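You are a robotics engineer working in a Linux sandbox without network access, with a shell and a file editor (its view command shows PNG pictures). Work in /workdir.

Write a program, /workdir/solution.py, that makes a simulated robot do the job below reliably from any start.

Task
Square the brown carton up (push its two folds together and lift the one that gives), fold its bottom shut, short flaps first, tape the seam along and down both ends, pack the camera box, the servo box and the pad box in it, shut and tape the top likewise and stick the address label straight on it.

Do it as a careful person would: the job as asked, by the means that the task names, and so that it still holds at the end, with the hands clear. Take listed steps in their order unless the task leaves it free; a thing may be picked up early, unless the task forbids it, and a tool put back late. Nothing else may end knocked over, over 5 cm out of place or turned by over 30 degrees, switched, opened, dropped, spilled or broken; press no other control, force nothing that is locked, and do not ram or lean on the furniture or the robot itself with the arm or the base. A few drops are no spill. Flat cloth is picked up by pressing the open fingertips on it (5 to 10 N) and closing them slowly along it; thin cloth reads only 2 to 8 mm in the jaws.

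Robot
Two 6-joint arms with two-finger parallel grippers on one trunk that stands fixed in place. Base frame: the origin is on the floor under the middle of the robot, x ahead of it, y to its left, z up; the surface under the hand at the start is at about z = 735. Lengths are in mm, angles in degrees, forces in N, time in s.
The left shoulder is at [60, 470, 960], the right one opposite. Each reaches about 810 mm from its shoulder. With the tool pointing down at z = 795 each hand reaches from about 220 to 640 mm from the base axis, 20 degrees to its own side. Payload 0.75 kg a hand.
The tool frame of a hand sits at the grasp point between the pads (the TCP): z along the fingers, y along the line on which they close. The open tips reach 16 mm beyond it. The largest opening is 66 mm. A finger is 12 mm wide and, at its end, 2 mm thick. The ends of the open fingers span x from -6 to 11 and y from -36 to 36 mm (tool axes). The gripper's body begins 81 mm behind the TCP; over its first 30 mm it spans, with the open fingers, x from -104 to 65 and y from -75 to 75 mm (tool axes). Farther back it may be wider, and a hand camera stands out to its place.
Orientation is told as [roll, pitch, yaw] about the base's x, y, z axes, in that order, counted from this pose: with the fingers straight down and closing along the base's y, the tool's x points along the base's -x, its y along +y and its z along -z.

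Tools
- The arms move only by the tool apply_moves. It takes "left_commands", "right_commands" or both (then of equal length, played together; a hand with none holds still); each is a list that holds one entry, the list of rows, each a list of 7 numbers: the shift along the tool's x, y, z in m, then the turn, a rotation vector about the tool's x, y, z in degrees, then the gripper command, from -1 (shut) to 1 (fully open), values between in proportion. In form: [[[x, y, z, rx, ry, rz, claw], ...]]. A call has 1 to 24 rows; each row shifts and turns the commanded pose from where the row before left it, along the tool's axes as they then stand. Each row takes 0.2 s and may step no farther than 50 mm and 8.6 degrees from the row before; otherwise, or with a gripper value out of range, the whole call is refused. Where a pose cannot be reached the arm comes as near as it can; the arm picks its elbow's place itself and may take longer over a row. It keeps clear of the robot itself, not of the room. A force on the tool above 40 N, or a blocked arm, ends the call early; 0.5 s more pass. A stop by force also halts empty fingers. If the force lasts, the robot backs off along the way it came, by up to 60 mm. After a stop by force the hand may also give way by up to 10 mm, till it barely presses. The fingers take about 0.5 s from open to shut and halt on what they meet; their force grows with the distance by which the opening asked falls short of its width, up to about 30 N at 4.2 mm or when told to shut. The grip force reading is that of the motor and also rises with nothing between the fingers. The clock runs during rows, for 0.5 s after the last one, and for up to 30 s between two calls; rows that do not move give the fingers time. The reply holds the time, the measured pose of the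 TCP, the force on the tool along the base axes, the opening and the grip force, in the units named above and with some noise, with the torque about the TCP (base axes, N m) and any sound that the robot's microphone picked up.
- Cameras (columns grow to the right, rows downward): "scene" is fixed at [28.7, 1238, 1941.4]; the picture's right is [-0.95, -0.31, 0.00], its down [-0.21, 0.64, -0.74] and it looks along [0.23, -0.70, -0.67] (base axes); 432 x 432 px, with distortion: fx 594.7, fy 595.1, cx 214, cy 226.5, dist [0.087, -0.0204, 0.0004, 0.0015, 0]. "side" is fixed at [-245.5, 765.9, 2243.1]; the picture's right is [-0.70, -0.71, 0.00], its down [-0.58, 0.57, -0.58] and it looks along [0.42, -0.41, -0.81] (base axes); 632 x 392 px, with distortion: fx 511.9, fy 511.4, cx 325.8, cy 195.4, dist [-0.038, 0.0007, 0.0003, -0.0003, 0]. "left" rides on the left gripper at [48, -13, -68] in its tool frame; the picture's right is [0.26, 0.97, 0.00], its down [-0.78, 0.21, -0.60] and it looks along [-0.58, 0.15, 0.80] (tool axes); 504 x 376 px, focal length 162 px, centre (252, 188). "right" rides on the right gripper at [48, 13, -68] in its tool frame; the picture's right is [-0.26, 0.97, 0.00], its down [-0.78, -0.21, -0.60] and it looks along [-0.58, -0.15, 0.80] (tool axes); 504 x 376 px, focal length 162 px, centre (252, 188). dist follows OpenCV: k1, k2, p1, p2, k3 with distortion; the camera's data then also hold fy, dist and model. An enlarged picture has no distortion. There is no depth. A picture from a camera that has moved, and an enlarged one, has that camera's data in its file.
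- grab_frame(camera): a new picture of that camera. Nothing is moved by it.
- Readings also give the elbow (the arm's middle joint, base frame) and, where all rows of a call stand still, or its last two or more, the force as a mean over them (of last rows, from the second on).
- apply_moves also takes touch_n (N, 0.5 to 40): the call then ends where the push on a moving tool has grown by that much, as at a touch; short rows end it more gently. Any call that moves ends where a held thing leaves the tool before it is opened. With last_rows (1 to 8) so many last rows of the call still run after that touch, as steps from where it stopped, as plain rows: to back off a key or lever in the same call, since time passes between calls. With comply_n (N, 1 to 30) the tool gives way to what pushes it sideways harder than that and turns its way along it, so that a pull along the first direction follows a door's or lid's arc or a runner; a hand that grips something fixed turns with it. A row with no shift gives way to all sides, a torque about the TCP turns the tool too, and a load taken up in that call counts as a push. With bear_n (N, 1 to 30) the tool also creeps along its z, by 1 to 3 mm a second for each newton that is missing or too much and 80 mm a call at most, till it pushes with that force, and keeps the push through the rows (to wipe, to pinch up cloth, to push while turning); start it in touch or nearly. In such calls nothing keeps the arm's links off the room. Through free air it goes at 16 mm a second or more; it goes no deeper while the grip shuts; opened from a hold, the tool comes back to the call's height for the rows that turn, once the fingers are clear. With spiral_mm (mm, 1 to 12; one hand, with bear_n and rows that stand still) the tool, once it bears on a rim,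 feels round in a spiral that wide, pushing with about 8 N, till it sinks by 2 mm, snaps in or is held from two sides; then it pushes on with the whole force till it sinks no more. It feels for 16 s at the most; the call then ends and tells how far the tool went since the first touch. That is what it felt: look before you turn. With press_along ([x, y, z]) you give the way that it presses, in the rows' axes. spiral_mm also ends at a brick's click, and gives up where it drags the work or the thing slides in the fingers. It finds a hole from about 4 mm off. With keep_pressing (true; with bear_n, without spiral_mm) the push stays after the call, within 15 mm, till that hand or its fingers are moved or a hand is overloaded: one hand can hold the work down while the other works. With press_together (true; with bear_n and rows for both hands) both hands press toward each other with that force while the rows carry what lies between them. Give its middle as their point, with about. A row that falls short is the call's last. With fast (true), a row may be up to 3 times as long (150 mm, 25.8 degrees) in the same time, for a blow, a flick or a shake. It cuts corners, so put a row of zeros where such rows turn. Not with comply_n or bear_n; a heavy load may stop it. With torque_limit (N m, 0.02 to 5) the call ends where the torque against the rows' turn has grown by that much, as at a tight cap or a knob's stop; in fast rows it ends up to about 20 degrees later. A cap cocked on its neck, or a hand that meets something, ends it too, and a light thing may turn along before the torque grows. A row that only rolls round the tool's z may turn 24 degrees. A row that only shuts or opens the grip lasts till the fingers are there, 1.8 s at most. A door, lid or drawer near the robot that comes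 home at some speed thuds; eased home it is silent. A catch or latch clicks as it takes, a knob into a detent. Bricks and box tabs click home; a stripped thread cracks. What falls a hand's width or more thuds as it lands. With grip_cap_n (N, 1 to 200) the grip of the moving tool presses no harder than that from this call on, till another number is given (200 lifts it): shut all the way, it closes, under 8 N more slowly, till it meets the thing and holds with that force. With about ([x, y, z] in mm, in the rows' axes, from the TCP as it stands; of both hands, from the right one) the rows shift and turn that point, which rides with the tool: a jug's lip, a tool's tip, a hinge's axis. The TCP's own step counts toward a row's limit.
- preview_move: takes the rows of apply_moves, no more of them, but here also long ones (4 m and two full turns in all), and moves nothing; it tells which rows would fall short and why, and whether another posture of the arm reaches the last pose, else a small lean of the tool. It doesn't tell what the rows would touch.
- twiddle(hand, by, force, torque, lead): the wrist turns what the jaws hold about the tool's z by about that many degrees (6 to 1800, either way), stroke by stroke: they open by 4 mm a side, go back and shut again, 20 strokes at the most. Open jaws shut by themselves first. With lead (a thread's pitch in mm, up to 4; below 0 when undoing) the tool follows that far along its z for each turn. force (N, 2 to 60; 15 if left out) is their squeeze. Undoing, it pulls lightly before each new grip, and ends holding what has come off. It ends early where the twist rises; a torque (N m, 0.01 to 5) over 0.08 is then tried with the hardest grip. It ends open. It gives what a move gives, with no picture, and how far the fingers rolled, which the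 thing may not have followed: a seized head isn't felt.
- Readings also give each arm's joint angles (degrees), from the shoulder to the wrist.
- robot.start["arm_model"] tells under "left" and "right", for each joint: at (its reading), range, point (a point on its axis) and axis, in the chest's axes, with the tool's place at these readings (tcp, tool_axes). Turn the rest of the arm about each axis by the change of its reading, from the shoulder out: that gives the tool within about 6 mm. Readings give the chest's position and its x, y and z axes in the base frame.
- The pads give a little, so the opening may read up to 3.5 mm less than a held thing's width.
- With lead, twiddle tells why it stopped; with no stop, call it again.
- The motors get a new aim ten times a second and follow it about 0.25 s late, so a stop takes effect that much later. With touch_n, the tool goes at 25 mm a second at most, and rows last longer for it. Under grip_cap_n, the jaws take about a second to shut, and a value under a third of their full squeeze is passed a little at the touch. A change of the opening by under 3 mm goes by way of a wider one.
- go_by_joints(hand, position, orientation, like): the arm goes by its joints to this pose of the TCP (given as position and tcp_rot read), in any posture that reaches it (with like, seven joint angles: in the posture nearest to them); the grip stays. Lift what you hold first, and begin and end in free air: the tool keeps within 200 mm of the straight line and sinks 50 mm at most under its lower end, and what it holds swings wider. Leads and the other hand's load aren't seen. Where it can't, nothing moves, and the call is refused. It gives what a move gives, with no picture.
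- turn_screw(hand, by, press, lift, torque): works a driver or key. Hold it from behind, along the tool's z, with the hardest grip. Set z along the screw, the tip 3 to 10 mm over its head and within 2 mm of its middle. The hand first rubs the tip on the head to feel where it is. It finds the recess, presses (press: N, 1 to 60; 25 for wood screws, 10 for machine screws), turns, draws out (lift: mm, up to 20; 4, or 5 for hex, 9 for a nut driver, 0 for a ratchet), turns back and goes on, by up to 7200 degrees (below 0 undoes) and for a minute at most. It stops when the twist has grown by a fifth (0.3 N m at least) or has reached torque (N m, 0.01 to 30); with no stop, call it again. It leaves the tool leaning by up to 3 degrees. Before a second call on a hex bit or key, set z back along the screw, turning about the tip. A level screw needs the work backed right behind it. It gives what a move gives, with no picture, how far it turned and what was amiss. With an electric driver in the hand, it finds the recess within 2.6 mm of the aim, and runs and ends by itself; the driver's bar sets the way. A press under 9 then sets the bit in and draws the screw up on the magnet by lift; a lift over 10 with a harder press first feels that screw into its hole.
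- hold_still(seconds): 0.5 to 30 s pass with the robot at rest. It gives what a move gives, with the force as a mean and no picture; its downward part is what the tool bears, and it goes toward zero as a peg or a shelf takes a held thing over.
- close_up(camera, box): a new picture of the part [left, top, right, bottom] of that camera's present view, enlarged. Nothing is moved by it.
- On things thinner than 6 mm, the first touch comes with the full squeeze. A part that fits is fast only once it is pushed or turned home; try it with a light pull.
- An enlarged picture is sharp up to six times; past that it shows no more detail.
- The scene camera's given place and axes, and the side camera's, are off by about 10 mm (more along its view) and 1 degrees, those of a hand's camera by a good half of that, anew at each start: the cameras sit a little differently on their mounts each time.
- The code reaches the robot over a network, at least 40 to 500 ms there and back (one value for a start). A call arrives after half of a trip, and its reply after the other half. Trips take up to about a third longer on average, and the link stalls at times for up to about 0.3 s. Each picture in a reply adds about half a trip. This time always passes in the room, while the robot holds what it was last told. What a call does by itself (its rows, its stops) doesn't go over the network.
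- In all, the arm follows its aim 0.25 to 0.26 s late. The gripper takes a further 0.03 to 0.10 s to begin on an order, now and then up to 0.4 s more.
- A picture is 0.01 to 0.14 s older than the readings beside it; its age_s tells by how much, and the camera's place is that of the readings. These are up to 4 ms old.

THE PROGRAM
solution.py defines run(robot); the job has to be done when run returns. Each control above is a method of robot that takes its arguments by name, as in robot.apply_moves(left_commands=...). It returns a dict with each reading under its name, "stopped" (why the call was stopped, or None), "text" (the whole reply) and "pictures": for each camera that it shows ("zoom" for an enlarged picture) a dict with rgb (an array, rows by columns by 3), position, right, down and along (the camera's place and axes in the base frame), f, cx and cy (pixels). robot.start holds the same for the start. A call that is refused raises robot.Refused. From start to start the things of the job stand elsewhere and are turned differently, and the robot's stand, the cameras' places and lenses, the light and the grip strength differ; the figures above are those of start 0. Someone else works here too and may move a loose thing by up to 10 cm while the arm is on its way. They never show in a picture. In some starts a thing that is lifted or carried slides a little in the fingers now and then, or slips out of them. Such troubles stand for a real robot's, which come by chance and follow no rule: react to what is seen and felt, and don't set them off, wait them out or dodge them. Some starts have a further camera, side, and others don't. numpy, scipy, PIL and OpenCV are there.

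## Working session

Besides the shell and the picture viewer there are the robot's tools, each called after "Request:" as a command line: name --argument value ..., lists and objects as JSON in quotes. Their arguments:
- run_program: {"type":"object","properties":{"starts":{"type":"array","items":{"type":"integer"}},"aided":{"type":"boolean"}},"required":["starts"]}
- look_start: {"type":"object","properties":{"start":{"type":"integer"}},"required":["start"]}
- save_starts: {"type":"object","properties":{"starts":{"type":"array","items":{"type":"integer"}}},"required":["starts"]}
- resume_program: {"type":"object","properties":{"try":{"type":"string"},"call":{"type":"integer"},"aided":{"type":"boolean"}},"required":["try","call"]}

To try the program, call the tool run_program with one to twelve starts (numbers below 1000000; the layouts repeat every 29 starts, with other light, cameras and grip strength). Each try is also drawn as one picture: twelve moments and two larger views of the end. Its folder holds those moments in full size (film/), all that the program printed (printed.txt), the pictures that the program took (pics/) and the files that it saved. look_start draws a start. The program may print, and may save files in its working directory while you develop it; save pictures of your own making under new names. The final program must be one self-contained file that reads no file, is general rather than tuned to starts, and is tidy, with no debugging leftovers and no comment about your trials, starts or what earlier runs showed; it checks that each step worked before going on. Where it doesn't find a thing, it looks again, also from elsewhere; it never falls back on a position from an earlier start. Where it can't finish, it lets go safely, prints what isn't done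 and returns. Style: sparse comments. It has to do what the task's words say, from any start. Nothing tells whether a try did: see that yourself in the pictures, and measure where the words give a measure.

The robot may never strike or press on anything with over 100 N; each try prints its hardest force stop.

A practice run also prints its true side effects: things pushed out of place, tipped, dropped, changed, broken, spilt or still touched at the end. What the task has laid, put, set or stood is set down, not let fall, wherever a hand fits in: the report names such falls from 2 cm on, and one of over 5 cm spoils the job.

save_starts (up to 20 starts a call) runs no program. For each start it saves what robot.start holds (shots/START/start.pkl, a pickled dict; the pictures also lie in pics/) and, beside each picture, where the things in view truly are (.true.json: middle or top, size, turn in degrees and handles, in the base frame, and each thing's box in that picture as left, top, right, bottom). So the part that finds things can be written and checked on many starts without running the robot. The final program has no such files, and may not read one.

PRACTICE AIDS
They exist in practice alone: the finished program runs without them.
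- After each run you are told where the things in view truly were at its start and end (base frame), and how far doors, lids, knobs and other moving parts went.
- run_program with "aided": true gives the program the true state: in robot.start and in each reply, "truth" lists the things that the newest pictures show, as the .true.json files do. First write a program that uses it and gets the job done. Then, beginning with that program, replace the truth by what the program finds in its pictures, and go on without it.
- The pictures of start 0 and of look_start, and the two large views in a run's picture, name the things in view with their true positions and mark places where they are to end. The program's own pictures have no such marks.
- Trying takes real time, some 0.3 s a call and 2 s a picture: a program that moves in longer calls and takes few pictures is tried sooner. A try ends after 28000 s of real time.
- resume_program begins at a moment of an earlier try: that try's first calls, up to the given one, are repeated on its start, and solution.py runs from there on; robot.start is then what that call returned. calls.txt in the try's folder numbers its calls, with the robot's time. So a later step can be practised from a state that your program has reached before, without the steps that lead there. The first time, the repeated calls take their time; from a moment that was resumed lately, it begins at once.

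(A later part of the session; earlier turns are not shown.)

```bash
cd /workdir; cat dev/src/a_geometry.py dev/src/c_motion.py dev/src/d_poses.py
```

```text
"""Makes up a carton, packs three boxes in it, tapes it shut and labels it. Units: mm, degrees, N."""
import re
from contextlib import suppress
from itertools import compress, product
from typing import Callable, NamedTuple

import cv2
import numpy as np
from scipy import ndimage
from scipy.spatial.transform import Rotation

LEFT, RIGHT = 'left', 'right'
SIDE = {LEFT: 1, RIGHT: -1}
OTHER = {LEFT: RIGHT, RIGHT: LEFT}
EX, EY, EZ = np.eye(3)
ZERO = np.zeros(3)
TABLE = 735.0
norm = np.linalg.norm


class Trouble(Exception):
    """A step did not go as planned."""


class Refusal(Trouble):
    """The robot turned a call down, and nothing moved."""


# ---------------------------------------------------------------- geometry

def vec(*values):
    return np.array(values, float)


def unit(v):
    return v / norm(v)


def sin(angle):
    return np.sin(np.radians(angle))


def cos(angle):
    return np.cos(np.radians(angle))


def level(heading):
    return vec(cos(heading), sin(heading), 0)


def heading(v):
    return np.degrees(np.arctan2(v[1], v[0]))


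def wrap(angle, period=360):
    return (angle + period / 2) % period - period / 2


def turn(rotation_vector):
    return cv2.Rodrigues(np.radians(rotation_vector))[0]


def turn_between(R0, R1):
    return np.degrees(Rotation.from_matrix(R0.T @ R1).as_rotvec())


def leaning(direction, angle):
    """Straight down, swung toward a level direction."""
    return direction * sin(angle) - EZ * cos(angle)


def aim(z, x):
    y = unit(np.cross(z, x))
    return np.c_[np.cross(y, unit(z)), y, unit(z)]


class Frame(NamedTuple):
    """A level frame with the axes e (along) and w (across, to the left of e)."""
    x: float
    y: float
    yaw: float
    z: float = TABLE

    @property
    def e(self):
        return level(self.yaw)

    @property
    def w(self):
        return level(self.yaw + 90)

    @property
    def R(self):
        return turn(self.yaw * EZ)

    def at(self, along=0, across=0, up=0):
        return vec(self.x, self.y, self.z + up) + along * self.e + across * self.w

    def shifted(self, along, across=0, yaw=0):
        return Frame(*self.at(along, across)[:2], self.yaw + yaw, self.z)

    def toward(self, other, share):
        return Frame(*(vec(*self) + share * (vec(*other) - vec(*self))))

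    def near(self, other, mm, degrees):
        return np.hypot(self.x - other.x, self.y - other.y) < mm and abs(wrap(self.yaw - other.yaw, 180)) < degrees


class Pose(NamedTuple):
    """Where a hand is to be, its opening (None keeps it) and the force that it is to exert."""
    hand: str
    p: np.ndarray
    R: np.ndarray
    jaw: float = None
    push: np.ndarray = ZERO

    def moved(self, shift):
        return self._replace(p=self.p + shift, push=ZERO)

    def opened(self, jaw):
        return self._replace(jaw=jaw)


TIP = vec(2.5, 0, 16)


def fingertip(hand, point, R, normal=ZERO, jaw=0, force=0):
    """The pose whose fingertips touch a surface with this outward normal."""
    stand_off = 5.1 * abs(normal @ R[:, 0]) + 2 * abs(normal @ R[:, 1])
    return Pose(hand, point + stand_off * normal - R @ TIP, R, jaw, -force * normal)


# ---------------------------------------------------------------- kinematics

UPPER_ARM, FOREARM, HAND = vec(59.55, 0, 300), 300.0, 200.0
LOWEST, HIGHEST = vec(-175, -104, 2, -175, -105, -175), vec(175, 70, 178, 175, 126, 175)
FLANGE = np.array([EZ, EY, -EX])
DOWN = np.diag([-1.0, 1.0, -1.0])


def shoulder(hand):
    return vec(60, 470 * SIDE[hand], 960)


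def chain(hand, q):
    """The tool's place and axes, and the axis and a pivot of each joint."""
    mirror = -SIDE[hand]
    R1 = turn(mirror * q[0] * EZ)
    R3 = R1 @ turn((q[1] + q[2] - 90) * EY)
    R4 = R3 @ turn(mirror * q[3] * EX)
    R6 = R4 @ turn(q[4] * EY) @ turn(mirror * q[5] * EX)
    base = shoulder(hand)
    elbow = base + R1 @ turn(q[1] * EY) @ UPPER_ARM
    wrist = elbow + FOREARM * R3[:, 0]
    axes = np.array([mirror * EZ, R1[:, 1], R1[:, 1], mirror * R3[:, 0], R4[:, 1], mirror * R6[:, 0]])
    return wrist + HAND * R6[:, 0], R6 @ FLANGE, axes, np.array([base, base, elbow, wrist, wrist, wrist])


def forward(hand, q):
    return Pose(hand, *chain(hand, q)[:2])


def wrist_reach(pose):
    return pose.p - HAND * pose.R[:, 2] - shoulder(pose.hand)


def postures(pose):
    """Both sets of joint angles that give a pose; out of reach, the arm is stretched toward it."""
    mirror, reach, upper = -SIDE[pose.hand], wrist_reach(pose), norm(UPPER_ARM)
    out, yaw = norm(reach[:2]), heading(reach)
    corner = (upper ** 2 + reach @ reach - FOREARM ** 2) / (2 * upper * norm(reach))
    lean = heading((reach[2], out)) - np.degrees(np.arccos(np.clip(corner, -1, 1)))
    slope = lean + wrap(heading((reach[2] - upper * cos(lean), out - upper * sin(lean))) - lean)
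    lift = lean - heading(UPPER_ARM[::-2])
    M = (turn(yaw * EZ) @ turn((slope - 90) * EY)).T @ pose.R @ FLANGE.T
    twist, bend, roll = heading((-M[2, 0], M[1, 0])), np.degrees(np.arccos(np.clip(M[0, 0], -1, 1))), heading(M[0, :0:-1])
    return [vec(mirror * yaw, lift, slope - lift, mirror * wrap(twist + flip), sign * bend, mirror * wrap(roll + flip))
            for flip, sign in ((0, 1), (180, -1))]


def inverse(pose, near):
    options = postures(pose)
    for q in options:
        q[3:] = near[3:] + wrap(q[3:] - near[3:])
    return min(options, key=lambda q: np.abs(q - near).sum())


def headroom(q):
    return min((q - LOWEST).min(), (HIGHEST - q).min())


def easiest_posture(path):
    """How far a path of poses keeps from joint limits and singularities, and the posture to begin it in."""
    steps = [path[0]]
    for a, b in zip(path, path[1:]):
        swing = turn_between(a.R, b.R)
        count = int(max(norm(b.p - a.p) / 60, norm(swing) / 15)) + 1
        steps += [Pose(a.hand, a.p + t * (b.p - a.p), a.R @ turn(t * swing)) for t in np.arange(1, count + 1) / count]
    rated = []
    for first in postures(path[0]):
        q, ease = first, 40
        for pose in steps:
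            q = inverse(pose, q)
            ease = min(ease, headroom(q), abs(q[4]) - 5, (600 - norm(wrist_reach(pose))) / 2)
        rated.append((ease, first))
    return max(rated, key=lambda r: r[0])


def easiest(options, legs):
    """The first option that leaves the arms enough freedom, or else the most; legs gives its poses for one or both."""
    return max(options, key=lambda option: min(18, *(easiest_posture(path)[0] for path in zip(*legs(option)))))


def within_reach(pose, axis=None, limit=588):
    """Leans the hand about its fingertips, if need be about a given axis, till the arm reaches it."""
    tip = pose.p + pose.R @ TIP
    for _ in range(45):
        reach = wrist_reach(pose)
        if norm(reach) < limit:
            break
        about = np.cross(pose.R[:, 2], reach)
        R = turn(unit(about) if axis is None else np.sign(about @ axis) * axis) @ pose.R
        pose = pose._replace(p=tip - R @ TIP, R=R)
    return pose


def torques(axes, pivots, point, force):
    return (axes * np.cross(point - pivots, force)).sum(1) / 1000


def levers(hand, q):
    """The joint torques of a unit weight each at the elbow, the wrist and the gripper."""
    p, R, axes, pivots = chain(hand, q)
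    masses = (pivots[2], 2), (pivots[3], 3), (p - R @ vec(10, 0, 100), 6)
    return sum(torques(axes, pivots, point, -EZ) * (np.arange(6) < joints) for point, joints in masses)


# ---------------------------------------------------------------- motion

GIVE = vec(.35, .28, .12, .8, .3, 4)  # degrees per N m
DETOURS = (12, 0), (25, 0), (12, 25), (25, 25), (25, 50), (40, 50)


def claw(opening):
    return float(np.clip(opening / 33 - 1, -1, 1))


def between(q0, q1, step):
    count = int(np.abs(q1 - q0).max() / step) + 1
    return [q0 + t * (q1 - q0) for t in np.arange(1, count + 1) / count]


class Arm:
    """Turns true joint angles into commands that allow for the joints' offsets, sag and friction."""

    def __init__(self, hand, rig):
        self.hand, self.rig = hand, rig
        self.jaw, self.weight, self.contact = 66, 0, TIP
        self.way = np.zeros(6)

    def restart(self, q, command):
        self.q, self.command, self.trim, self.push = q, command, np.zeros(6), ZERO

    @property
    def goal(self):
        return forward(self.hand, self.q)._replace(jaw=self.jaw, push=self.push)

    def solve(self, pose, near):
        q = inverse(pose, near)
        if headroom(q) < 0 or norm(forward(self.hand, q).p - pose.p) > 2:
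            raise Trouble(f'the {self.hand} hand cannot reach {pose.p.round()}')
        return q

    def corrected(self):
        p, R, axes, pivots = chain(self.hand, self.q)
        own, load = levers(self.hand, self.q), torques(axes, pivots, p + 60 * R[:, 0], -self.weight * EZ)
        sag = own * vec(0, 1.05, .5, 5, 3, 0) + vec(.04, .2, .1, 0, -.08, .1) + GIVE * load
        friction = vec(.22, .4 + .75 * abs(own[1]) + .13 * abs(load[1]), .5, .22, .32, .3)
        lead = GIVE * torques(axes, pivots, p + R @ self.contact, self.push)
        q = self.q - self.rig[self.hand][6:] - sag + friction * self.way + self.trim + lead
        return np.clip(q, LOWEST + .3, HIGHEST - .3)

    def row(self, q, jaw, push):
        self.way = np.clip(self.way + (q - self.q) / .15, -1, 1)
        self.trim *= np.exp(-np.abs(q - self.q) / 10)
        self.q, self.jaw, self.push = q, jaw, push
        was, to = self.command, forward(self.hand, self.corrected())
        shift, swing = was.R.T @ (to.p - was.p), turn_between(was.R, to.R)
        shift, swing = shift / max(1, norm(shift) / 49.5), swing / max(1, norm(swing) / 8.55)
        self.command = Pose(self.hand, was.p + was.R @ shift, was.R @ turn(swing))
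        return [*(shift / 1000).tolist(), *swing.tolist(), claw(jaw)]


class Body:
    """The robot's arms and cameras."""

    def __init__(self, robot):
        self.robot, self.reply, self.heard = robot, robot.start, []
        pictures = robot.start['pictures']
        self.rig = Rig(dict.fromkeys([*SIDE, *pictures]))
        self.fixed = [View(self.rig, camera, pictures[camera]) for camera in pictures if camera not in SIDE]
        self.arms = {hand: Arm(hand, self.rig) for hand in SIDE}
        self.restart()

    def call(self, control, **arguments):
        try:
            reply = getattr(self.robot, control)(**arguments)
        except self.robot.Refused as refusal:
            raise Refusal(str(refusal))
        self.reply = {**self.reply, **reply}
        for sounds in re.findall(r'heard: (.*)', reply['text']):
            self.heard += re.findall(r'\w+', sounds)
        return reply

    def reading(self, hand):
        R = Rotation.from_euler('xyz', self.reply[hand + '_tcp_rot'], degrees=True).as_matrix() @ DOWN
        return Pose(hand, vec(*self.reply[hand + '_position']), R)

    def read_joints(self, hand):
        return inverse(self.reading(hand), np.delete(vec(*self.reply[hand + '_joint angles']), 2))

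    def joints(self, hand):
        return self.read_joints(hand) + self.rig[hand][6:]

    def pose(self, hand):
        return forward(hand, self.joints(hand))

    def opening(self, hand):
        return self.reply[hand + '_opening']

    def restart(self):
        for hand, arm in self.arms.items():
            arm.restart(self.joints(hand), self.reading(hand))

    def check(self, hands):
        if self.reply['stopped']:
            self.restart()
            raise Trouble(self.reply['stopped'])
        for hand in hands:
            if norm(self.pose(hand).p - self.arms[hand].goal.p) > 35:
                raise Trouble(f'the {hand} hand is held back')

    def send(self, tracks):
        for i in range(0, max(map(len, tracks.values())), 24):
            self.call('apply_moves', **{hand + '_commands': [[self.arms[hand].row(*step) for step in track[i:i + 24]]]
                                        for hand, track in tracks.items()})
            self.check(tracks)

    def go(self, *legs, speed=150):
        """Moves in straight lines; a leg is one pose, or a list of one for each hand."""
        legs = [[leg] if isinstance(leg, Pose) else leg for leg in legs]
        now = {pose.hand: self.arms[pose.hand].goal for leg in legs for pose in leg}
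        joints, tracks = {hand: self.arms[hand].q for hand in now}, {hand: [] for hand in now}
        for leg in legs:
            to = {**now, **{pose.hand: pose.opened(now[pose.hand].jaw) if pose.jaw is None else pose for pose in leg}}
            swing = {hand: turn_between(now[hand].R, to[hand].R) for hand in now}
            count = 1 + int(max(max(norm(to[hand].p - was.p) / (.2 * speed), norm(swing[hand]) / min(7, speed / 12),
                                    norm(to[hand].push - was.push) / 4) for hand, was in now.items()))
            for t in np.arange(1, count + 1) / count:
                poses = [Pose(hand, was.p + t * (to[hand].p - was.p), was.R @ turn(t * swing[hand])) for hand, was in now.items()]
                solved = {pose.hand: self.arms[pose.hand].solve(pose, joints[pose.hand]) for pose in poses}
                rows = 1 + int(max(np.abs(solved[hand] - joints[hand]).max() for hand in now) / 10)
                for (hand, was), k in product(now.items(), np.arange(1, rows + 1) / rows):
                    push = was.push + t * (to[hand].push - was.push)
                    tracks[hand].append((joints[hand] + k * (solved[hand] - joints[hand]), to[hand].jaw, push))
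                joints = solved
            now = to
        self.send(tracks)

    def swing(self, hand, *stops):
        """Moves by the joints through postures, smoothly enough for a load."""
        track = [self.arms[hand].q]
        for q in stops:
            poses = [forward(hand, track[-1] + t * (q - track[-1])) for t in np.linspace(0, 1, 9)]
            rows = 8 * max(max(norm(a.p - b.p) / 40, norm(turn_between(a.R, b.R)) / 7.5) for a, b in zip(poses, poses[1:]))
            track += between(track[-1], q, min(10, np.abs(q - track[-1]).max() / (rows + 1) + .01))
        self.send({hand: [(q, self.arms[hand].jaw, ZERO) for q in track[1:]]})

    def jump(self, hand, q):
        arm = self.arms[hand]
        was = dict(vars(arm))
        arm.way = np.sign(q - self.joints(hand))
        arm.restart(q, None)
        like = arm.corrected()
        arm.command = forward(hand, like)
        angles = Rotation.from_matrix(arm.command.R @ DOWN).as_euler('xyz', degrees=True)
        try:
            self.call('go_by_joints', hand=hand, position=arm.command.p.tolist(), orientation=angles.tolist(),
                      like=np.insert(like, 2, 0).tolist())
        except Refusal:
            vars(arm).update(was)
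            return False
        self.check([hand])
        return True

    def travel(self, hand, goal, gap):
        """Moves the empty hand to a posture, by a detour where the direct way passes too near to things."""
        arm, other = self.arms[hand], self.arms[OTHER[hand]].goal
        start, other_hand = arm.q, placed(GRIPPER, other.R, other.p)
< truncated lines 400-408 >
..., b, 4)]), route))
            if rated[-1][0] >= wanted:
                break
        for stop in max(rated, key=lambda r: r[0])[1]:
            there = np.abs(stop - arm.q).max() < .5
            for stride in 100, 360, 40:
                there = there or all(self.jump(hand, q) for q in between(arm.q, stop, stride))
            if not there:
                self.swing(hand, stop)

    def trim(self, *hands):
        """Lets the next moves make up for what the free hands now lack of their goals."""
        for hand in hands:
            self.arms[hand].trim += .9 * (self.arms[hand].q - self.joints(hand))

    def jaws(self, hand, opening):
        arm = self.arms[hand]
        self.send({hand: [(arm.q, opening, arm.push)] * 4})
        return self.opening(hand)

    def wait(self, seconds):
        self.call('hold_still', seconds=seconds)

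    def view(self, hand):
        picture = self.call('grab_frame', camera=hand)['pictures'][hand]
        return View(self.rig, hand, picture, self.read_joints(hand))

    def look(self, point, radius, hands=SIDE):
        """Views from the hands, and of the place from each fixed camera that has it in its picture."""
        views = [self.view(hand) for hand in hands]
        for wide in self.fixed:
            wide.place(np.zeros(6))
            pixel, depth = wide.project(point)
            low, high = (np.clip(pixel + k * radius * wide.focal / depth, 0, wide.size) for k in (-1, 1))
            if (high - low).min() > 30:
                zoom = self.call('close_up', camera=wide.camera, box=[int(v) for v in (*low, *high)])
                views.append(View(self.rig, wide.camera, zoom['pictures']['zoom']))
        return views


# ---------------------------------------------------------------- the bench

class Kind(NamedTuple):
    """A loose thing: its shape for each way it may lie, its bulk, its origin's height and the hand on its side."""
    shapes: list
    bulk: list
    z: float
    look: Look
    yaws: range
    hand: str


def box_kind(name, length, width, height):
    flat = [upright(block(length, width, height, 5), 0, 0, 0)]
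    on_edge = [upright(block(length, height, width, 5), 0, 0, (width - height) / 2)]
    return Kind([flat, on_edge], flat, TABLE + height / 2, BOX_LOOKS[name], range(0, 180, 12), LEFT)


FLAT = placed(lying_carton((0, 0, 0, 2)), np.eye(3), -TABLE * EZ)
KINDS = {'carton': Kind([FLAT], [upright(block(377, 253, 12, 25), 75, 0, 6)], TABLE, FLAT_LOOK, range(-176, 0, 8), LEFT),
         'tape gun': Kind([GUN_RED], GUN_BODY, GUN_HEIGHT, GUN_LOOK, range(-180, 180, 10), RIGHT),
         'label': Kind([LABEL], FEEDER, LABEL_HEIGHT, LABEL_LOOK, range(-90, 90, 10), RIGHT),
         **{name: box_kind(name, *size) for name, size in BOXES.items()}}


def put(parts, frame):
    return placed(parts, frame.R, frame.at())


class Bench:
    """The room that things take up. Till it is mapped, the table counts as full."""

    def __init__(self):
        self.field, self.edge = None, None
        self.bulk = {'robot': STAND,
                     'unknown': [upright(block(800, 1500, 90, 100), 600, 0, 780),
                                 upright(block(400, 1500, 300, 100), 790, 0, 880)]}

    def map(self, views):
        """Where no view shows the table and no known thing lies, something stands that rises away from its foot."""
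        del self.bulk['unknown']
        table = GRID + TABLE * EZ
        votes = sum(blue(view.colours(table)) * (1 if view.camera in SIDE else 2) for view in views)
        profile = np.median(votes[:, np.abs(GRID[0, :, 1]) < 450], axis=1)
        self.edge = GRID[(profile > .35 * profile.max()).argmax(), 0, 0]
        taken = (votes < 2) & (self.gap(table + 15 * EZ) > 25) & (GRID[..., 0] > self.edge + 20)
        taken = ndimage.binary_opening(taken, iterations=2, border_value=1)
        height = taken * np.minimum(25 + 2 * CELL * ndimage.distance_transform_edt(taken), 280)
        self.field = ndimage.distance_transform_edt(height[::2, ::2, None] <= np.arange(0, 400, 2 * CELL), 2 * CELL)

    def gap(self, points, *ignored):
        gaps = distance([part for name, parts in self.bulk.items() if name not in ignored for part in parts], points)
        if self.field is None:
            return gaps
        cells = np.moveaxis(points - GRID[0, 0] - TABLE * EZ, -1, 0) / (2 * CELL)
        return np.minimum(gaps, ndimage.map_coordinates(self.field, cells, order=1, mode='nearest') - CELL)


# ---------------------------------------------------------------- poses

def resting(hand):
    return Pose(hand, vec(330, 320 * SIDE[hand], 1040), aim(vec(.05, -.76 * SIDE[hand], -.65), -EX))


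def lookout(hand, x=340, y=340):
    return Pose(hand, vec(x, y * SIDE[hand], 1020), aim(leaning(EX, 15), -EX))


def inspecting(rim):
    """The right hand where it sees the carton's top and far end."""
    p = rim.at(215, -150, 130)
    return Pose(RIGHT, p, aim(rim.at(80, 0, -40) - p, -EX))


def calibration_postures(hand, target, gap):
    """Postures of wide variety that look at the target, each followed by the one nearest to it."""
    random, found = np.random.default_rng(0), []
    while len(found) < 12:
        p = vec(random.uniform(280, 520), target[1] + SIDE[hand] * random.uniform(-120, 380), random.uniform(880, 1030))
        z = unit(target - p + vec(*random.normal(0, 50, 2), 0))
        pose = Pose(hand, p, aim(z, level(random.uniform(0, 360))))
        q = postures(pose)[int(random.random() < .3)]
        if z[2] < -.35 and min(headroom(q), abs(q[4]) - 4, q[2] - 20) > 10 and gap(hand_points(pose)).min() > 25:
            found.append(q)
    ordered = [postures(lookout(hand))[0]]
    while found:
        ordered.append(found.pop(int(np.argmin([norm(q - ordered[-1]) for q in found]))))
    return ordered[1:]


def pressing(hand, point, force=0, jaw=0):
    """Fingertips on a level surface, the hand leaning toward its shoulder."""
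    away = level(heading(point - shoulder(hand)))
    R = within_reach(fingertip(hand, point, aim(leaning(away, 10), -away)), limit=575).R
    return fingertip(hand, point, R, EZ, jaw, force)


def dragging(flat, up, force=0):
    return [pressing(hand, flat.at(along, 0, top + up), force) for hand, along, top in ((LEFT, -60, 9), (RIGHT, 190, 12.5))]


def stopping(flat, hand, angle, inward=0, climb=30):
    """The fingertip that keeps the carton from sliding; it climbs as the wall next to it rises."""
    share = np.clip((angle - 40) / 45, 0, 1)
    R = aim(leaning(flat.e, 25 + 18 * share), -flat.w * SIDE[hand])
    along, up = climb * share * level(angle)[:2]
    return fingertip(hand, flat.at(inward - LONG / 2 + along, 0, .5 + up), R, EZ)


def lifting(flat, hand, angle, off=0):
    """The fingertip under the wall that ends in the fold that gives."""
    radial, normal = flat.e * cos(angle) + EZ * sin(angle), flat.e * sin(angle) - EZ * cos(angle)
    R = aim(leaning(-flat.e, 30 + 35 * np.clip((angle - 45) / 90, 0, 1)), flat.e)
    return fingertip(hand, flat.at(LONG / 2 + 5, 0, CARD) + 140 * radial + (CARD + off) * normal, R, normal)


def straddling(flat, hand, slant, angle, force=0, off=0):
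    """The fingertips on either side of the tube's upper corner, pressing down along its wall."""
    radial, outward = (flat.e * cos(a) + EZ * sin(a) for a in (angle, angle / 2))
    off += (CARD - 12 * cos(angle / 2)) / sin(angle / 2)
    point = flat.at(LONG / 2, 0, CARD) + SHORT * radial + off * outward
    back = flat.w * SIDE[hand]
    return fingertip(hand, point, aim(-outward - slant * back, back), jaw=24)._replace(push=-force * radial)


def shearing(flat, hand, angle, up, force=0):
    """The fingertips on the wall that lies on top, where they do not tip the tube."""
    point = flat.at(SHORT * cos(angle) + 55, 0, 2 * CARD + SHORT * sin(angle) + up)
    return fingertip(hand, point, aim(leaning(flat.e, 30), -flat.w * SIDE[hand]), EZ, 0, force)


def clamping(middle, roll, gap, force=0):
    """Both open hands against the short walls, rolled about the carton's length."""
    poses = []
    for hand in SIDE:
        inward = middle.e * SIDE[hand]
        R = turn(roll * middle.e) @ aim(leaning(inward, 63), EZ * SIDE[hand])
        poses.append(fingertip(hand, middle.at() - (LONG / 2 + CARD + gap) * inward, R, -inward, 66, force))
    return poses


def tucking(rim, hand, inside, up, lean=12):
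    """The fingertips at the short flap on the hand's side, so far inside of its hinge and above it."""
    inward = rim.e * SIDE[hand]
    point = rim.at(0, -8 * (rim.z == RIM_UPRIGHT), up - CARD) - (END - inside) * inward
    return within_reach(fingertip(hand, point, aim(leaning(inward, lean), -rim.w)), rim.e, 590)


def on_long_flap(rim, hand, R, angle, radius, face):
    """A fingertip on the outer (1) or inner (-1) face of the long flap on the hand's side."""
    inward = -rim.w * SIDE[hand]
    radial, normal = inward * sin(angle) + EZ * cos(angle), face * (EZ * sin(angle) - inward * cos(angle))
    return fingertip(hand, rim.at() - FLANK * inward + radius * radial + 2 * normal, R, normal)


def folding(rim, angle, radius=55):
    return [on_long_flap(rim, LEFT, aim(leaning(level(rim.yaw - 40), 50), -EZ), angle, radius, 1),
            on_long_flap(rim, RIGHT, aim(leaning(level(rim.yaw + 70), 30), EZ), angle, radius, 1)]


def spreading(rim, angle, radius=52):
    axes = {hand: aim(leaning(-rim.w * SIDE[hand], 10), level(rim.yaw + x)) for hand, x in ((LEFT, -90), (RIGHT, 105))}
    return [within_reach(on_long_flap(rim, hand, R, angle, radius, -1)) for hand, R in axes.items()]


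def pinching(rim, angle, off, jaw):
    """The left hand at the free edge of the long flap on its side."""
    flap = turn(angle * rim.e)
    return Pose(LEFT, rim.at(-60, FLANK) + (56.5 + off) * flap @ EZ, flap @ aim(leaning(rim.e, 50), -EZ), jaw)


def flipping(middle, roll, tilt, gap, force=0):
    """The left fingertips as a pivot on one long wall, the open right hand turning the other."""
    w, reach = middle.w, SHORT / 2 + CARD + gap
    pivot = aim(leaning(level(middle.yaw - 65), 54), -middle.e)
    crank = turn((roll + 20) * w) @ aim(leaning(w, 90 - tilt), EZ)
    return [fingertip(LEFT, middle.at(0, reach), pivot, w, 0, force),
            fingertip(RIGHT, middle.at(0, -reach), crank, -w, 66, force)]


def on_top(rim, along, across, up):
    return rim.at(along, across, CARD / 2 + up)


def holding(rim, up, force=0):
    """The open left hand on both long flaps."""
    return fingertip(LEFT, on_top(rim, -45, 0, up), aim(leaning(level(rim.yaw - 10), 27), -EZ), EZ, 66, force)


def steadying(rim, up, force=0):
    """The left fingertips on the top, beside the tape."""
    return dabbing(rim, 28, 48, up, force)


class Grip(NamedTuple):
    """A held thing's axes and origin in the tool's frame."""
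    R: np.ndarray
    p: np.ndarray

    def pose(self, hand, R, origin, jaw=None):
        """The hand's pose that gives the thing these axes and this origin."""
        tool = R @ self.R.T
        return Pose(hand, origin - tool @ self.p, tool, jaw)

    def slid(self, x, z, pitch, twist=0):
        R = turn(vec(0, pitch, twist))
        return Grip(R @ self.R, R @ self.p + vec(x, 0, z))


GUN_GRIPPED = Grip(GUN_IN_HAND, -GUN_IN_HAND @ GUN_GRIP)
GUN_WEIGHT = 4.2
# The roller's stations: along the carton, above its top, and the gun's lean.
FAR_END, NEAR_END = (145, -50, -30), (-125, -50, 56)
CUTTING = (-145, -50, 48), (-160, -50, 38), (-175, -50, 30), (-190, -50, 24), (-205, -50, 20), (-220, -35, 15), (-230, -10, 10)
WRIST_OVER = vec(25, -5, 105, -25, 10, -20)


def sag(grip):
    """How far the gun's nose has tilted down in the fingers."""
    return heading(grip.R[::2, 0])


def laying_down(rest, grip, share, up=0):
    """The upright hand, with the gun's nose on the table and a share of its sag about the fingertips still left."""
    back = turn(sag(grip) * EY)
    true = Grip(back @ grip.R, back @ (grip.p - TIP) + TIP)
    nose, down = true.p + true.R @ GUN_NOSE - TIP, true.pose(RIGHT, rest.R, rest.at(up=up))
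    return down.moved(down.R @ (nose - turn(-share * max(sag(grip), 0) * EY) @ nose))


def rolling(rim, grip, along, up, lean, push=ZERO, twist=0):
    """The gun upright with its roller's axis at a place over the seam; twist makes up for the pads' give."""
    ahead = rim.e * sin(lean) - EZ * cos(lean)
    R = np.c_[ahead, np.cross(ahead, rim.w), -rim.w]
    pose = grip.pose(RIGHT, R, on_top(rim, along, 0, up) - R @ GUN_ROLLER)
    return pose._replace(R=turn(-twist * rim.w) @ pose.R, push=push)


def carried_points(pose, grip, parts):
    return edge_points(placed(placed(parts, *grip), pose.R, pose.p))


# A box's inner face along the carton, its middle across it, and the hand's lean away from the nearer wall.
SEATS = {'camera box': (5, 10, 0), 'servo box': (-7.5, -36.5, 10), 'pad box': (-9, 41.5, -10)}
FLOOR = TABLE + 2 * CARD


def box_grips(name):
    lean, height = turn(SEATS[name][2] * EY), BOXES[name][2]
    tools = [lean @ DOWN @ turn(roll * EZ) for roll in (0, 180)]
    return [Grip(tool.T, -tool.T @ vec(0, 0, height / 2 + 1)) for tool in tools]


def packing(rim, name, grip, width):
    """From over the carton's side down to the box's seat."""
    face, across, _ = SEATS[name]
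    along, seat = face + np.sign(face) * width / 2, FLOOR + BOXES[name][2] / 2 + .5 - rim.z
    places = (-15, 120, 105), (-10, 0, 95), (.4 * along, .6 * across, seat + 62), (along, across, seat + 46), (along, across, seat)
    return [within_reach(grip.pose(LEFT, turn((rim.yaw + 90) * EZ), rim.at(*place)), limit=594) for place in places]


def peering(rim):
    return within_reach(Pose(LEFT, rim.at(-10, 0, 115), turn((rim.yaw + 90) * EZ) @ DOWN, 66))


LABEL_SEAT = 0, -32
# The fingertips' way from the label's seat: along, up, lean and opening.
LAYING = ((-22, 130), (-22, 80), (-25, 55), (-34, 37, 55), (-37, 24, 52), (-38, 18, 50), (-38, 17, 50, 10),
          (-60, 18, 50), (-72, 24, 50), (-72, 80, 50))


def label_seat(rim):
    return rim.shifted(*LABEL_SEAT)._replace(z=rim.z + CARD / 2)


def label_pinch(label, roll, along, up, lean=58, jaw=None):
    """The right hand at the near edge of a label, its jaws above and below it."""
    R = aim(leaning(label.e, lean) * cos(40) + label.w * sin(40), label.w) @ turn(roll * EZ)
    return fingertip(RIGHT, label.at(along, 0, up), R, jaw=jaw)


def peeling(label, roll):
    """To the label's edge and away with it; near the robot's stand, the hand comes in more steeply."""
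    lean = max((58, 46, 36, 28), key=lambda a: min(4, distance(STAND, hand_points(label_pinch(label, roll, -62, 0, a))).min()))
    places = (-75, 70, lean, 24), (-62, 0, lean), (-40, 0, lean), (-60, 12, lean), (-80, 60, lean), (-80, 130)
    return [label_pinch(label, roll, *at) for at in places]


def dabbing(rim, along, across, up, force=0):
    point = on_top(rim, along, across, up)
    R = within_reach(fingertip(LEFT, point, aim(leaning(level(rim.yaw - 60), 34), -EZ)), limit=580).R
    return fingertip(LEFT, point, R, EZ, 0, force)
```

```bash
cd /workdir; sed -n 155,175p dev/src/c_motion.py; cat dev/src/e_plan.py; sed -n 1,330p dev/src/f_job.py
```

```text
            return False
        self.check([hand])
        return True

    def travel(self, hand, goal, gap):
        """Moves the empty hand to a posture, by a detour where the direct way passes too near to things."""
        arm, other = self.arms[hand], self.arms[OTHER[hand]].goal
        start, other_hand = arm.q, placed(GRIPPER, other.R, other.p)

        def room(joints):
            points = np.vstack([hand_points(forward(hand, q).opened(arm.jaw)) for q in joints])
            return min(gap(points).min(), distance(other_hand, points).min() - 15, points[:, 2].min() - TABLE)

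        routes = [[goal]] + [[q - vec(out, lift, 0, 0, 0, 0) for q in (start, goal)] + [goal] for lift, out in DETOURS]
        wanted, rated = min(30, .8 * room([start, goal]) - 2), []
        for route in routes:
            rated.append((room([q for a, b in zip([start] + route, route) for q in between(a, b, 4)]), route))
            if rated[-1][0] >= wanted:
                break
        for stop in max(rated, key=lambda r: r[0])[1]:
            there = np.abs(stop - arm.q).max() < .5
# ---------------------------------------------------------------- planning

def lack(value, wanted):
    return np.maximum(wanted - value, 0)


def overreach(poses, limit=588):
    return max(lack(limit, norm(wrist_reach(pose))) for pose in poses)


DRIFT = 9  # how far sliding and folding push the carton to the left


def gripping(gun, up=0):
    return GUN_GRIPPED.pose(RIGHT, gun.R, gun.at(up=up), 40)


def overload(*poses):
    """By how many N m the right shoulder, holding the gun, passes what it lifts with ease."""
    loads = []
    for pose in poses:
        q = postures(pose)[0]
        p, R, axes, pivots = chain(RIGHT, q)
        loads.append(6.3 * levers(RIGHT, q)[1] + torques(axes, pivots, p + 60 * R[:, 0], -GUN_WEIGHT * EZ)[1])
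    return lack(10.15, max(loads))


def gun_rests(bench, gun, shifts, turns):
    """Places for the gun near a given one, their costs, and the points that gun and hand take up at each."""
    rests, costs, points = [], [], []
    for far, way, yaw in [(0, 0, 0), *product(shifts, range(-150, -29, 30), turns)]:
        rest = Frame(*(gun.at() + far * level(way))[:2], gun.yaw + yaw, gun.z)
        rests.append(rest)
        points.append(np.vstack([hand_points(gripping(rest)), edge_points(put(GUN_BODY, rest))]))
        crowding = lack(bench.gap(points[-1], 'carton', 'tape gun', *BOXES).min(), 8) + lack(rest.x, bench.edge + 40)
        costs.append((far > 0) * (4 + .1 * far + .1 * abs(yaw) + 3 * crowding))
    return rests, np.array(costs), np.array(points)


def plan_station(bench, gun):
    """Where the carton is to stand for taping and packing, and where the gun is to rest beside it."""
    rests, costs, points = gun_rests(bench, gun, (20, 36, 60, 85), (0, -10, 10))
    costs += [50 * overload(gripping(rest)) for rest in rests]
    envelope, plans = [upright(block(LONG + 2 * CARD, SHORT + 2 * CARD, 220, 100), 0, 0, -70)], []
    for x, y, slant in product(range(385, 446, 10), range(-70, 21, 10), (-4, -1, 2)):
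        high = Frame(x, y, heading(vec(x, y, 0) - shoulder(RIGHT)) - 90 + slant, RIM_BOTTOM_UP)
        low = high._replace(z=RIM_UPRIGHT)
        near_end, far_end = rolling(low, GUN_GRIPPED, *NEAR_END), rolling(low, GUN_GRIPPED, *FAR_END)
        swept = np.vstack([carried_points(far_end, GUN_GRIPPED, GUN_BODY), hand_points(far_end)])
        beside = costs + 2 * lack(distance(put(envelope, high), points).min(1), 15)
        cost = (50 * overload(near_end, far_end) + .25 * overreach([Pose(LEFT, low.at(31, 10, -60), DOWN)], 594)
                + 2 * lack(x, bench.edge + 72) + lack(bench.gap(swept, 'carton', 'tape gun', *BOXES).min(), 15)
                + .01 * abs(x - 400) + .1 * abs(slant))
        plans.append((cost + beside.min(), high.shifted(0, -DRIFT), rests[beside.argmin()]))
    return min(plans)[1:]


def plan_return(bench, home):
    """Where the gun can be left beside the finished carton, as near as may be to where it lay at first."""
    rests, costs, points = gun_rests(bench, home, (18, 28, 38), (0, -10, 10, 20))
    return rests[np.argmin(costs + 3 * lack(distance(bench.bulk['carton'], points).min(1), 15))]


def squaring_poses(flat):
    middle = flat._replace(z=TABLE + CARD + SHORT / 2)
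    return ([stopping(flat, LEFT, 25, -15), stopping(flat, LEFT, 92, -5, 5), lifting(flat, RIGHT, 3).moved(32 * flat.e)]
            + [lifting(flat, RIGHT, angle) for angle in (3, 90)] + [straddling(flat, RIGHT, 0, 92)] + clamping(middle, 36, 0))


def flat_sweep(flat, goal):
    """The room for sliding the flat carton to a goal and for the wall that leans out as it is squared."""
    leaning_wall = put([upright(block(50, 253, 20, 25), -135, 0, 40)], goal)
    return [part for t in (0, .33, .67, 1) for part in put(KINDS['carton'].bulk, flat.toward(goal, t))] + leaning_wall


def plan_flat(bench, flat):
    """Where the flat carton can be squared; its present place, if that will do."""
    boxes, plans = [part for name in BOXES for part in bench.bulk[name]], []
    for goal in [flat] + [Frame(*place) for place in product(range(370, 471, 20), range(30, 241, 15), (-90, -80))]:
        poses = squaring_poses(goal)
        outline = edge_points(flat_sweep(flat, goal)[1:])
        hands = np.vstack([hand_points(pose) for pose in poses])
        cost = (overreach(poses, 585) + lack(goal.x, bench.edge + 95) + 2 * lack(10, abs(goal.yaw + 84))
                + lack(bench.gap(outline, 'carton', 'robot', *BOXES).min(), 12)
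                + lack(bench.gap(hands, 'carton', *BOXES).min(), 12)
                + .15 * lack(distance(boxes, np.vstack([outline, hands])).min(), 15)
                + 3 * (goal != flat) + .02 * norm(goal.at() - flat.at()))
        plans.append((cost, goal))
    return min(plans)[1]


def plan_box(bench, name, place, station, keep_out):
    """The nearest place for a box that is out of the way, in easy reach and can be slid to."""
    solid = bench.bulk[name][0][0]
    radius, outline = norm(solid.half[:2]), edge_points(put([upright(solid, 0, 0, 0)], place))[::4] - place.at()
    shifts = np.array([ZERO] + [far * level(way) for far, way in product(range(25, 201, 15), range(0, 360, 12))])
    goals = place.at() + shifts
    reach = norm((goals - shoulder(LEFT))[:, :2], axis=1)
    room = [bench.gap((place.at() + t * shifts)[:, None] + outline, name).min(1) for t in (0, .25, .5, .75, 1)]
    cost = (lack(580, reach) + lack(reach, 250) + lack(goals[:, 0], bench.edge + radius)
            + lack(norm((goals - station.at())[:, :2], axis=1), 235)
            + 3 * lack(np.min(room[1:], 0), min(8, room[0][0])))
    if keep_out:
        cost += lack(distance(keep_out, goals[:, None] + outline).min(1), 12)
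    cost[1:] += 4 + .04 * norm(shifts[1:], axis=1) + .4 * lack(room[-1][1:], 30) + .3 * lack(555, reach[1:])
    return Frame(*goals[cost.argmin()][:2], place.yaw, place.z)


# ---------------------------------------------------------------- the job

MIDDLE = vec(480, 0, TABLE)
OPEN, TUCKED, SPRUNG, SHUT = (0, 0, 0, 0), (0, 86, 0, 86), (50, 88, 50, 88), (90, 90, 90, 90)
SPREAD = -48, 0, -48, 0
SLIPS = (0, 0), (0, -12), (0, 12), (5, -25), (10, -38), (18, -50)


class Workplace(Body):
    """Finds things and gets about between them."""

    def __init__(self, robot):
        super().__init__(robot)
        self.bench, self.places, self.held = Bench(), {}, {}
        self.carton, self.shear, self.flaps = None, 2, OPEN
        self.carton_views = []

    def approach(self, *path):
        """Brings a hand to the first pose of a path, in the posture that suits all of it."""
        hand, jaw = path[0].hand, 66 if path[0].jaw is None else path[0].jaw
        if hand in self.held:
            raise Trouble(f'the {hand} hand is not free')
        if jaw < self.arms[hand].jaw:
            self.jaws(hand, jaw)
        self.travel(hand, easiest_posture(path)[1], self.bench.gap)
        if jaw > self.arms[hand].jaw:
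            self.jaws(hand, jaw)

    def approach_both(self, *legs):
        for path in zip(*legs):
            self.approach(*path)

    def rest(self, *hands):
        for hand in hands or SIDE:
            self.approach(resting(hand))

    def note(self, name, place):
        self.places[name] = place
        self.bench.bulk[name] = put(KINDS[name].bulk, place)
        return place

    def spot(self, name, views, guess=None):
        """A thing's place, near the guess or else anywhere; None if the views do not show it."""
        kind = KINDS[name]

        def shape(x, parts=kind.shapes[0]):
            return put(parts, Frame(*x, kind.z))

        if guess is None:
            allowed = self.bench.gap(GRID + (kind.z + 5) * EZ, name, 'unknown') > 5
            guess = search(views, shape, kind.look, kind.yaws, vec(*MIDDLE[:2], kind.z), allowed)
            allowed &= norm(GRID[..., :2] - guess[:2], axis=-1) < 60
            guess = search(views, shape, kind.look, kind.yaws, vec(*guess[:2], kind.z), allowed)
        for parts in kind.shapes:
            x, support = fit(views, lambda x: shape(x, parts), kind.look, guess[:3], (15, 15, 10))
            within = np.vstack([.6 * solid.points @ axes.T + middle for solid, axes, middle in shape(x, parts)])
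            if any(kind.look.colour(view.colours(within)).mean() > .15 for view in compress(views, support > .5)):
                return Frame(*x, kind.z)

    def find(self, name, views=None):
        """Looks where the thing was last seen, then all over the table, then from other places."""
        hand, known = KINDS[name].hand, self.places.get(name)
        place = known and self.spot(name, self.look(known.at(), 320 if name == 'carton' else 190, [hand]), known)
        place = place or self.spot(name, views or self.look(MIDDLE, 750, [hand]))
        for x, y in (340, 340), (300, 500), (440, 200), (300, 150), (480, 440):
            if not place:
                self.approach(lookout(hand, x, y))
                place = self.spot(name, self.look(MIDDLE, 750, [hand]))
        if not place:
            raise Trouble(f'the {name} is nowhere to be seen')
        return self.note(name, place)

    def come_near(self, name, path_to):
        """Hovers at a thing till it is seen to be still there; path_to gives the hand's poses for a place."""
        for _ in range(4):
            place = self.places[name]
            path = path_to(place)
            self.approach(*path)
            if self.find(name).near(place, 10, 8) and norm(self.arms[path[0].hand].goal.p - path[0].p) < 5:
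                return self.places[name]
        raise Trouble(f'the {name} does not stay put')

    def fit_carton(self, shape, guesses, spread, height):
        """The best fit from the guesses at the carton's state, of which the first is the likeliest."""
        place, near = self.carton[:3], self.carton._replace(z=height).at()
        for strayed in False, True:
            if strayed:
                self.approach_both([lookout(hand, 300, 440) for hand in SIDE])
            views = self.look(near, 300)
            if strayed:
                yaws, around = self.carton.yaw + np.arange(-60, 61, 10), norm(GRID - near * (1, 1, 0), axis=-1) < 160
                place = search(views[2:] or views, lambda x: shape(vec(*x, *guesses[0])), CARTON_LOOK, yaws, near, around)
            fits = [fit(views, shape, CARTON_LOOK, (*place, *guess), spread, (28, 16, 8, 4, 2.5)) for guess in guesses]
            scores = [support.sum() - .005 * np.abs(x[3:] - guess).sum() for (x, support), guess in zip(fits, guesses)]
            x, support = fits[np.argmax([scores[0] + .1, *scores[1:]])]
            if np.sort(support)[-2:].mean() > .35:
                self.bench.bulk['carton'], self.carton_views = shape(x), views
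                return x
        raise Trouble('the carton is not as it should be')

    def locate_lying(self, *shears):
        x = self.fit_carton(lying_carton, [[shear] for shear in shears], (20, 20, 8, 15), TABLE + 70)
        self.carton, self.shear = Frame(*x[:3]), x[3]
        return self.carton

    def locate(self, *states):
        """The standing carton's rim; states are the flap angles that it may have."""
        rim = self.carton.z
        x = self.fit_carton(lambda x: standing_carton(x, rim), [(90, *flaps) for flaps in states or [self.flaps]],
                            (15, 15, 6, 1.5, 8, 8, 8, 8), rim - 40)
        self.carton, self.flaps = Frame(*x[:3], rim), x[4:]
        return self.carton

    def review(self):
        """Sees how the carton lies or stands after a mishap."""
        if self.carton.z > TABLE:
            self.locate(self.flaps, OPEN, TUCKED, SPRUNG, SHUT, SPREAD)
            return
        self.locate_lying(self.shear, 2, 45, 90, 135)
        if sin(self.shear) < .4:
            self.find('carton')

    def come_to_carton(self, *paths):
        """Brings each hand to the beginning of its path, and sees that the carton is still where it was."""
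        was = self.carton
        parts = placed(self.bench.bulk['carton'], was.R.T, -was.R.T @ was.at())
        for path in paths:
            self.approach(*path)
        x, support = fit(self.look(was._replace(z=TABLE + 90).at(), 300), lambda x: put(parts, Frame(*x, was.z)),
                         CARTON_LOOK, was[:3], (15, 15, 6), (28, 16, 8, 4))
        if support.max() < .3 or not was.near(Frame(*x), 10, 4):
            self.rest()
            self.review()
            if not self.carton.near(was, 6, 3):
                raise Trouble('the carton has been moved')
            for path in paths:
                self.approach(*path)

    def in_hand(self, hand, parts, look):
        """The grip on the held thing, which may have slid and tilted in the fingers."""
        (name, grip), view, tool = self.held[hand], self.view(hand), self.pose(hand)
        if self.opening(hand) < 12:
            raise Trouble(f'the {name} has slipped out of the fingers')
        fits = [fit([view], lambda x: placed(placed(parts, *grip.slid(*x)), tool.R, tool.p), look,
                    (along, 0, pitch, 0), (6, 3, 6, 3), (12, 8, 4, 2, 1)) for along, pitch in SLIPS]
        x, support = max(fits, key=lambda f: f[1][0] - .003 * abs(f[0][2]))
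        if support[0] > .35 and np.abs(x[:3]).max() > 1.2:
            self.held[hand] = name, grip.slid(*x[:3])
        return self.held[hand][1]


class Job(Workplace):
    def __init__(self, robot):
        super().__init__(robot)
        self.station = self.gun_home = self.gun_rest = None
        self.overfold = 134

    def attempt(self, step, *arguments):
        for tries_left in (2, 1, 0):
            try:
                return step(*arguments)
            except Trouble:
                self.let_go()
                if not tries_left:
                    raise
            if self.carton:
                with suppress(Trouble):
                    self.review()

    def let_go(self):
        """Backs both hands off, sets down what they hold and parks them."""
        for hand, action in product(SIDE, (self.back_off, self.set_down, self.set_down, self.rest)):
            with suppress(Trouble):
                action(hand)

    def back_off(self, hand):
        if hand not in self.held:
            now = self.arms[hand].goal
            self.go(within_reach(now.moved(45 * EZ - 25 * now.R[:, 2])), speed=80)

    def set_down(self, hand):
        name, _ = self.held.get(hand, (None, None))
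        if name == 'label':
            self.lay_label()
        elif name == 'tape gun' and self.opening(hand) > 12:
            self.put_gun()
        elif name in BOXES and self.opening(hand) > 12:
            self.put_box_back()
        self.forget_load(hand)

    def forget_load(self, hand):
        self.held.pop(hand, None)
        self.arms[hand].weight, self.arms[hand].contact = 0, TIP

    # Getting ready

    def calibrate(self):
        """Fits the errors of arms and cameras to many views of the flat carton."""
        kind = KINDS['carton']

        def shape(x):
            return put(FLAT, Frame(*x))

        for hand in SIDE:
            self.approach(lookout(hand))
        guess = search(self.look(MIDDLE, 750), shape, kind.look, kind.yaws, MIDDLE, GRID[..., 0] < 700)
        target = Frame(*guess).at(SHORT / 2)
        before, views = self.look(target, 300), []
        for hand in SIDE:
            for q in calibration_postures(hand, target, self.bench.gap):
                self.travel(hand, q, self.bench.gap)
                views.append(self.view(hand))
            self.approach(lookout(hand))
        views = before + views + self.look(target, 300)
        self.rig.values[:] = 0
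        x, support = fit(views, shape, kind.look, guess, (30, 30, 8), (55, 40, 25, 12, 6, 3, 2), self.rig)
        if np.median(support) < .4 or np.abs(support[:len(before)] - support[-len(before):]).max() > .3:
            self.rig.values[:] = 0
            raise Trouble('the views of the carton disagree')
        self.note('carton', Frame(*x))
        return views

    def survey(self):
        self.bench, self.places = Bench(), {}
        views = self.calibrate()
        overview = self.look(MIDDLE, 750)
        for name in 'tape gun', 'label', *BOXES:
            self.find(name, overview)
        self.bench.map(views + overview)
        self.gun_home = self.places['tape gun']
        self.station, self.gun_rest = plan_station(self.bench, self.gun_home)

    def nudge_gun(self):
        if self.places['tape gun'].near(self.gun_rest, 10, 6):
            return
        self.grip_gun()
        self.go(self.arms[RIGHT].goal.moved(20 * EZ), gripping(self.gun_rest, 20).opened(0), speed=50)
        self.put_gun()
        self.approach(lookout(RIGHT))

    def slide_box(self, name, keep_out=()):
        """Draws a box out of the way and into reach, with the fingertips on its top."""
        top = BOXES[name][2] / 2

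        def press(place, up, force=0):
            return pressing(LEFT, place.at(up=top + up) - 7 * way, force, 26)

        for _ in range(5):
            place = self.places[name]
            goal = plan_box(self.bench, name, place, self.station, keep_out)
            if goal.near(place, 1, 1):
                return
            way = unit(goal.at() - place.at())
            self.approach(press(place, 60), press(place, 0), press(goal, 0))
            if self.find(name).near(place, 8, 10):
                self.go(press(place, 8))
                self.go(press(place, 1), press(place, -1, 4), speed=30)
                self.go(press(goal, -1, 4), speed=60)
                self.go(press(goal, 3), press(goal, 70), speed=80)
                self.note(name, goal)
                self.jaws(LEFT, 66)
                self.find(name)

    def make_room(self):
        """Moves the boxes and the flat carton to where the work needs them."""
        for _ in range(4):
            flat = self.places['carton']
            goal = plan_flat(self.bench, flat)
            hands = [part for pose in squaring_poses(goal) for part in placed(GRIPPER + FINGERS, pose.R, pose.p)]
            for name in sorted(BOXES, key=lambda name: -self.places[name].y):
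                self.slide_box(name, flat_sweep(flat, goal) + hands)
            if flat.near(goal, 10, 4):
                break
            self.approach_both(dragging(flat, 70), dragging(flat, 0), dragging(goal, 0))
            if self.find('carton').near(flat, 10, 4):
                self.go(dragging(flat, 12))
                self.go(dragging(flat, 2), dragging(flat, -1, 6), speed=30)
                self.go(*[dragging(flat.toward(goal, t), -1, 6) for t in (.25, .5, .75, 1)], speed=60)
                self.go(dragging(goal, 3), dragging(goal, 80), speed=80)
                self.note('carton', goal)
            self.rest()
            self.find('carton')
        self.carton = self.places['carton']

    # Making the carton up

    def pry(self, hand):
        """Pushes the folds together and, if the one on this hand's side gives, lifts it."""
        self.make_room()
        flat, stop = self.carton if hand == RIGHT else self.carton.shifted(SHORT, 0, 180), OTHER[hand]
        apart = [stopping(flat, stop, 0, -18), lifting(flat, hand, 2.5).moved(30 * flat.e)]
        above = [pose.moved(55 * EZ) for pose in apart]
        squeeze = [[stopping(flat, stop, 0, 7), lifting(flat, hand, angle)] for angle in (2.5, 2.5, 7, 11, 15, 20, 25)]
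        rise = [[stopping(flat, stop, angle), lifting(flat, hand, angle)] for angle in range(30, 96, 5)]
        self.approach_both(above, apart, rise[-1])
        if not self.find('carton').near(self.carton, 5, 2):
            return
        self.go([pose.moved(10 * EZ) for pose in apart], speed=60)
        self.trim(*SIDE)
        self.go(apart, *squeeze, speed=28)
        x, support = fit(self.look(flat.at(75, 0, 30), 300), lying_carton, CARTON_LOOK, (*flat[:3], 22), (4, 4, 2, 15))
        if x[3] < 12 or support.max() < .4:
            self.go(*squeeze[:1:-1], apart, above, speed=60)
            self.rest()
            self.find('carton')
            return
        self.go(*rise, speed=80)
        self.carton = flat._replace(yaw=self.carton.yaw)
        self.wait(4)
        self.go(*rise[:3:-1], [stopping(flat, stop, 50, -20), lifting(flat, hand, 35)], speed=80)
        self.go([above[0], lifting(flat, hand, 35).moved(50 * flat.e)])
        self.rest()
        self.locate_lying(90 + 45 * SIDE[hand], 90 + 65 * SIDE[hand], 90 + 88 * SIDE[hand])

    def bend_past_square(self):
        """Bends the open tube so far that it springs back to square."""
        hand = RIGHT if self.shear < 90 else LEFT
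        flat, stop, start = self.carton.shifted(0, 0, 180 * (hand == LEFT)), OTHER[hand], 90 - abs(self.shear - 90)
        slant = easiest((0, -.2, .2, .7), lambda slant: [[straddling(flat, hand, slant, a)] for a in (start - 8, 70, 92)])
        apart = [stopping(flat, stop, start, -22, 5), straddling(flat, hand, slant, start, off=45)]
        rise = [[stopping(flat, stop, angle, -5, 5), straddling(flat, hand, slant, angle, min(12, 1.7 * i))]
                for i, angle in enumerate(np.linspace(start, 92, 10))]
        over = [shearing(flat, stop, angle, 0, force) for angle, force in np.linspace((92, 12), (self.overfold, 5), 9)]
        away = rise[-1][0].moved(25 * EZ - 60 * flat.e)
        self.come_to_carton([apart[0].moved(50 * EZ), apart[0], rise[-1][0], away, over[0], over[-1]],
                            [apart[1].moved(20 * EZ), apart[1], rise[-1][1]])
        self.go([apart[0].moved(8 * EZ), apart[1]], speed=80)
        self.trim(stop)
        self.go(apart, *rise, speed=60)
        self.go(away, away.moved(150 * EZ), shearing(flat, stop, 92, 30), shearing(flat, stop, 92, 10))
```

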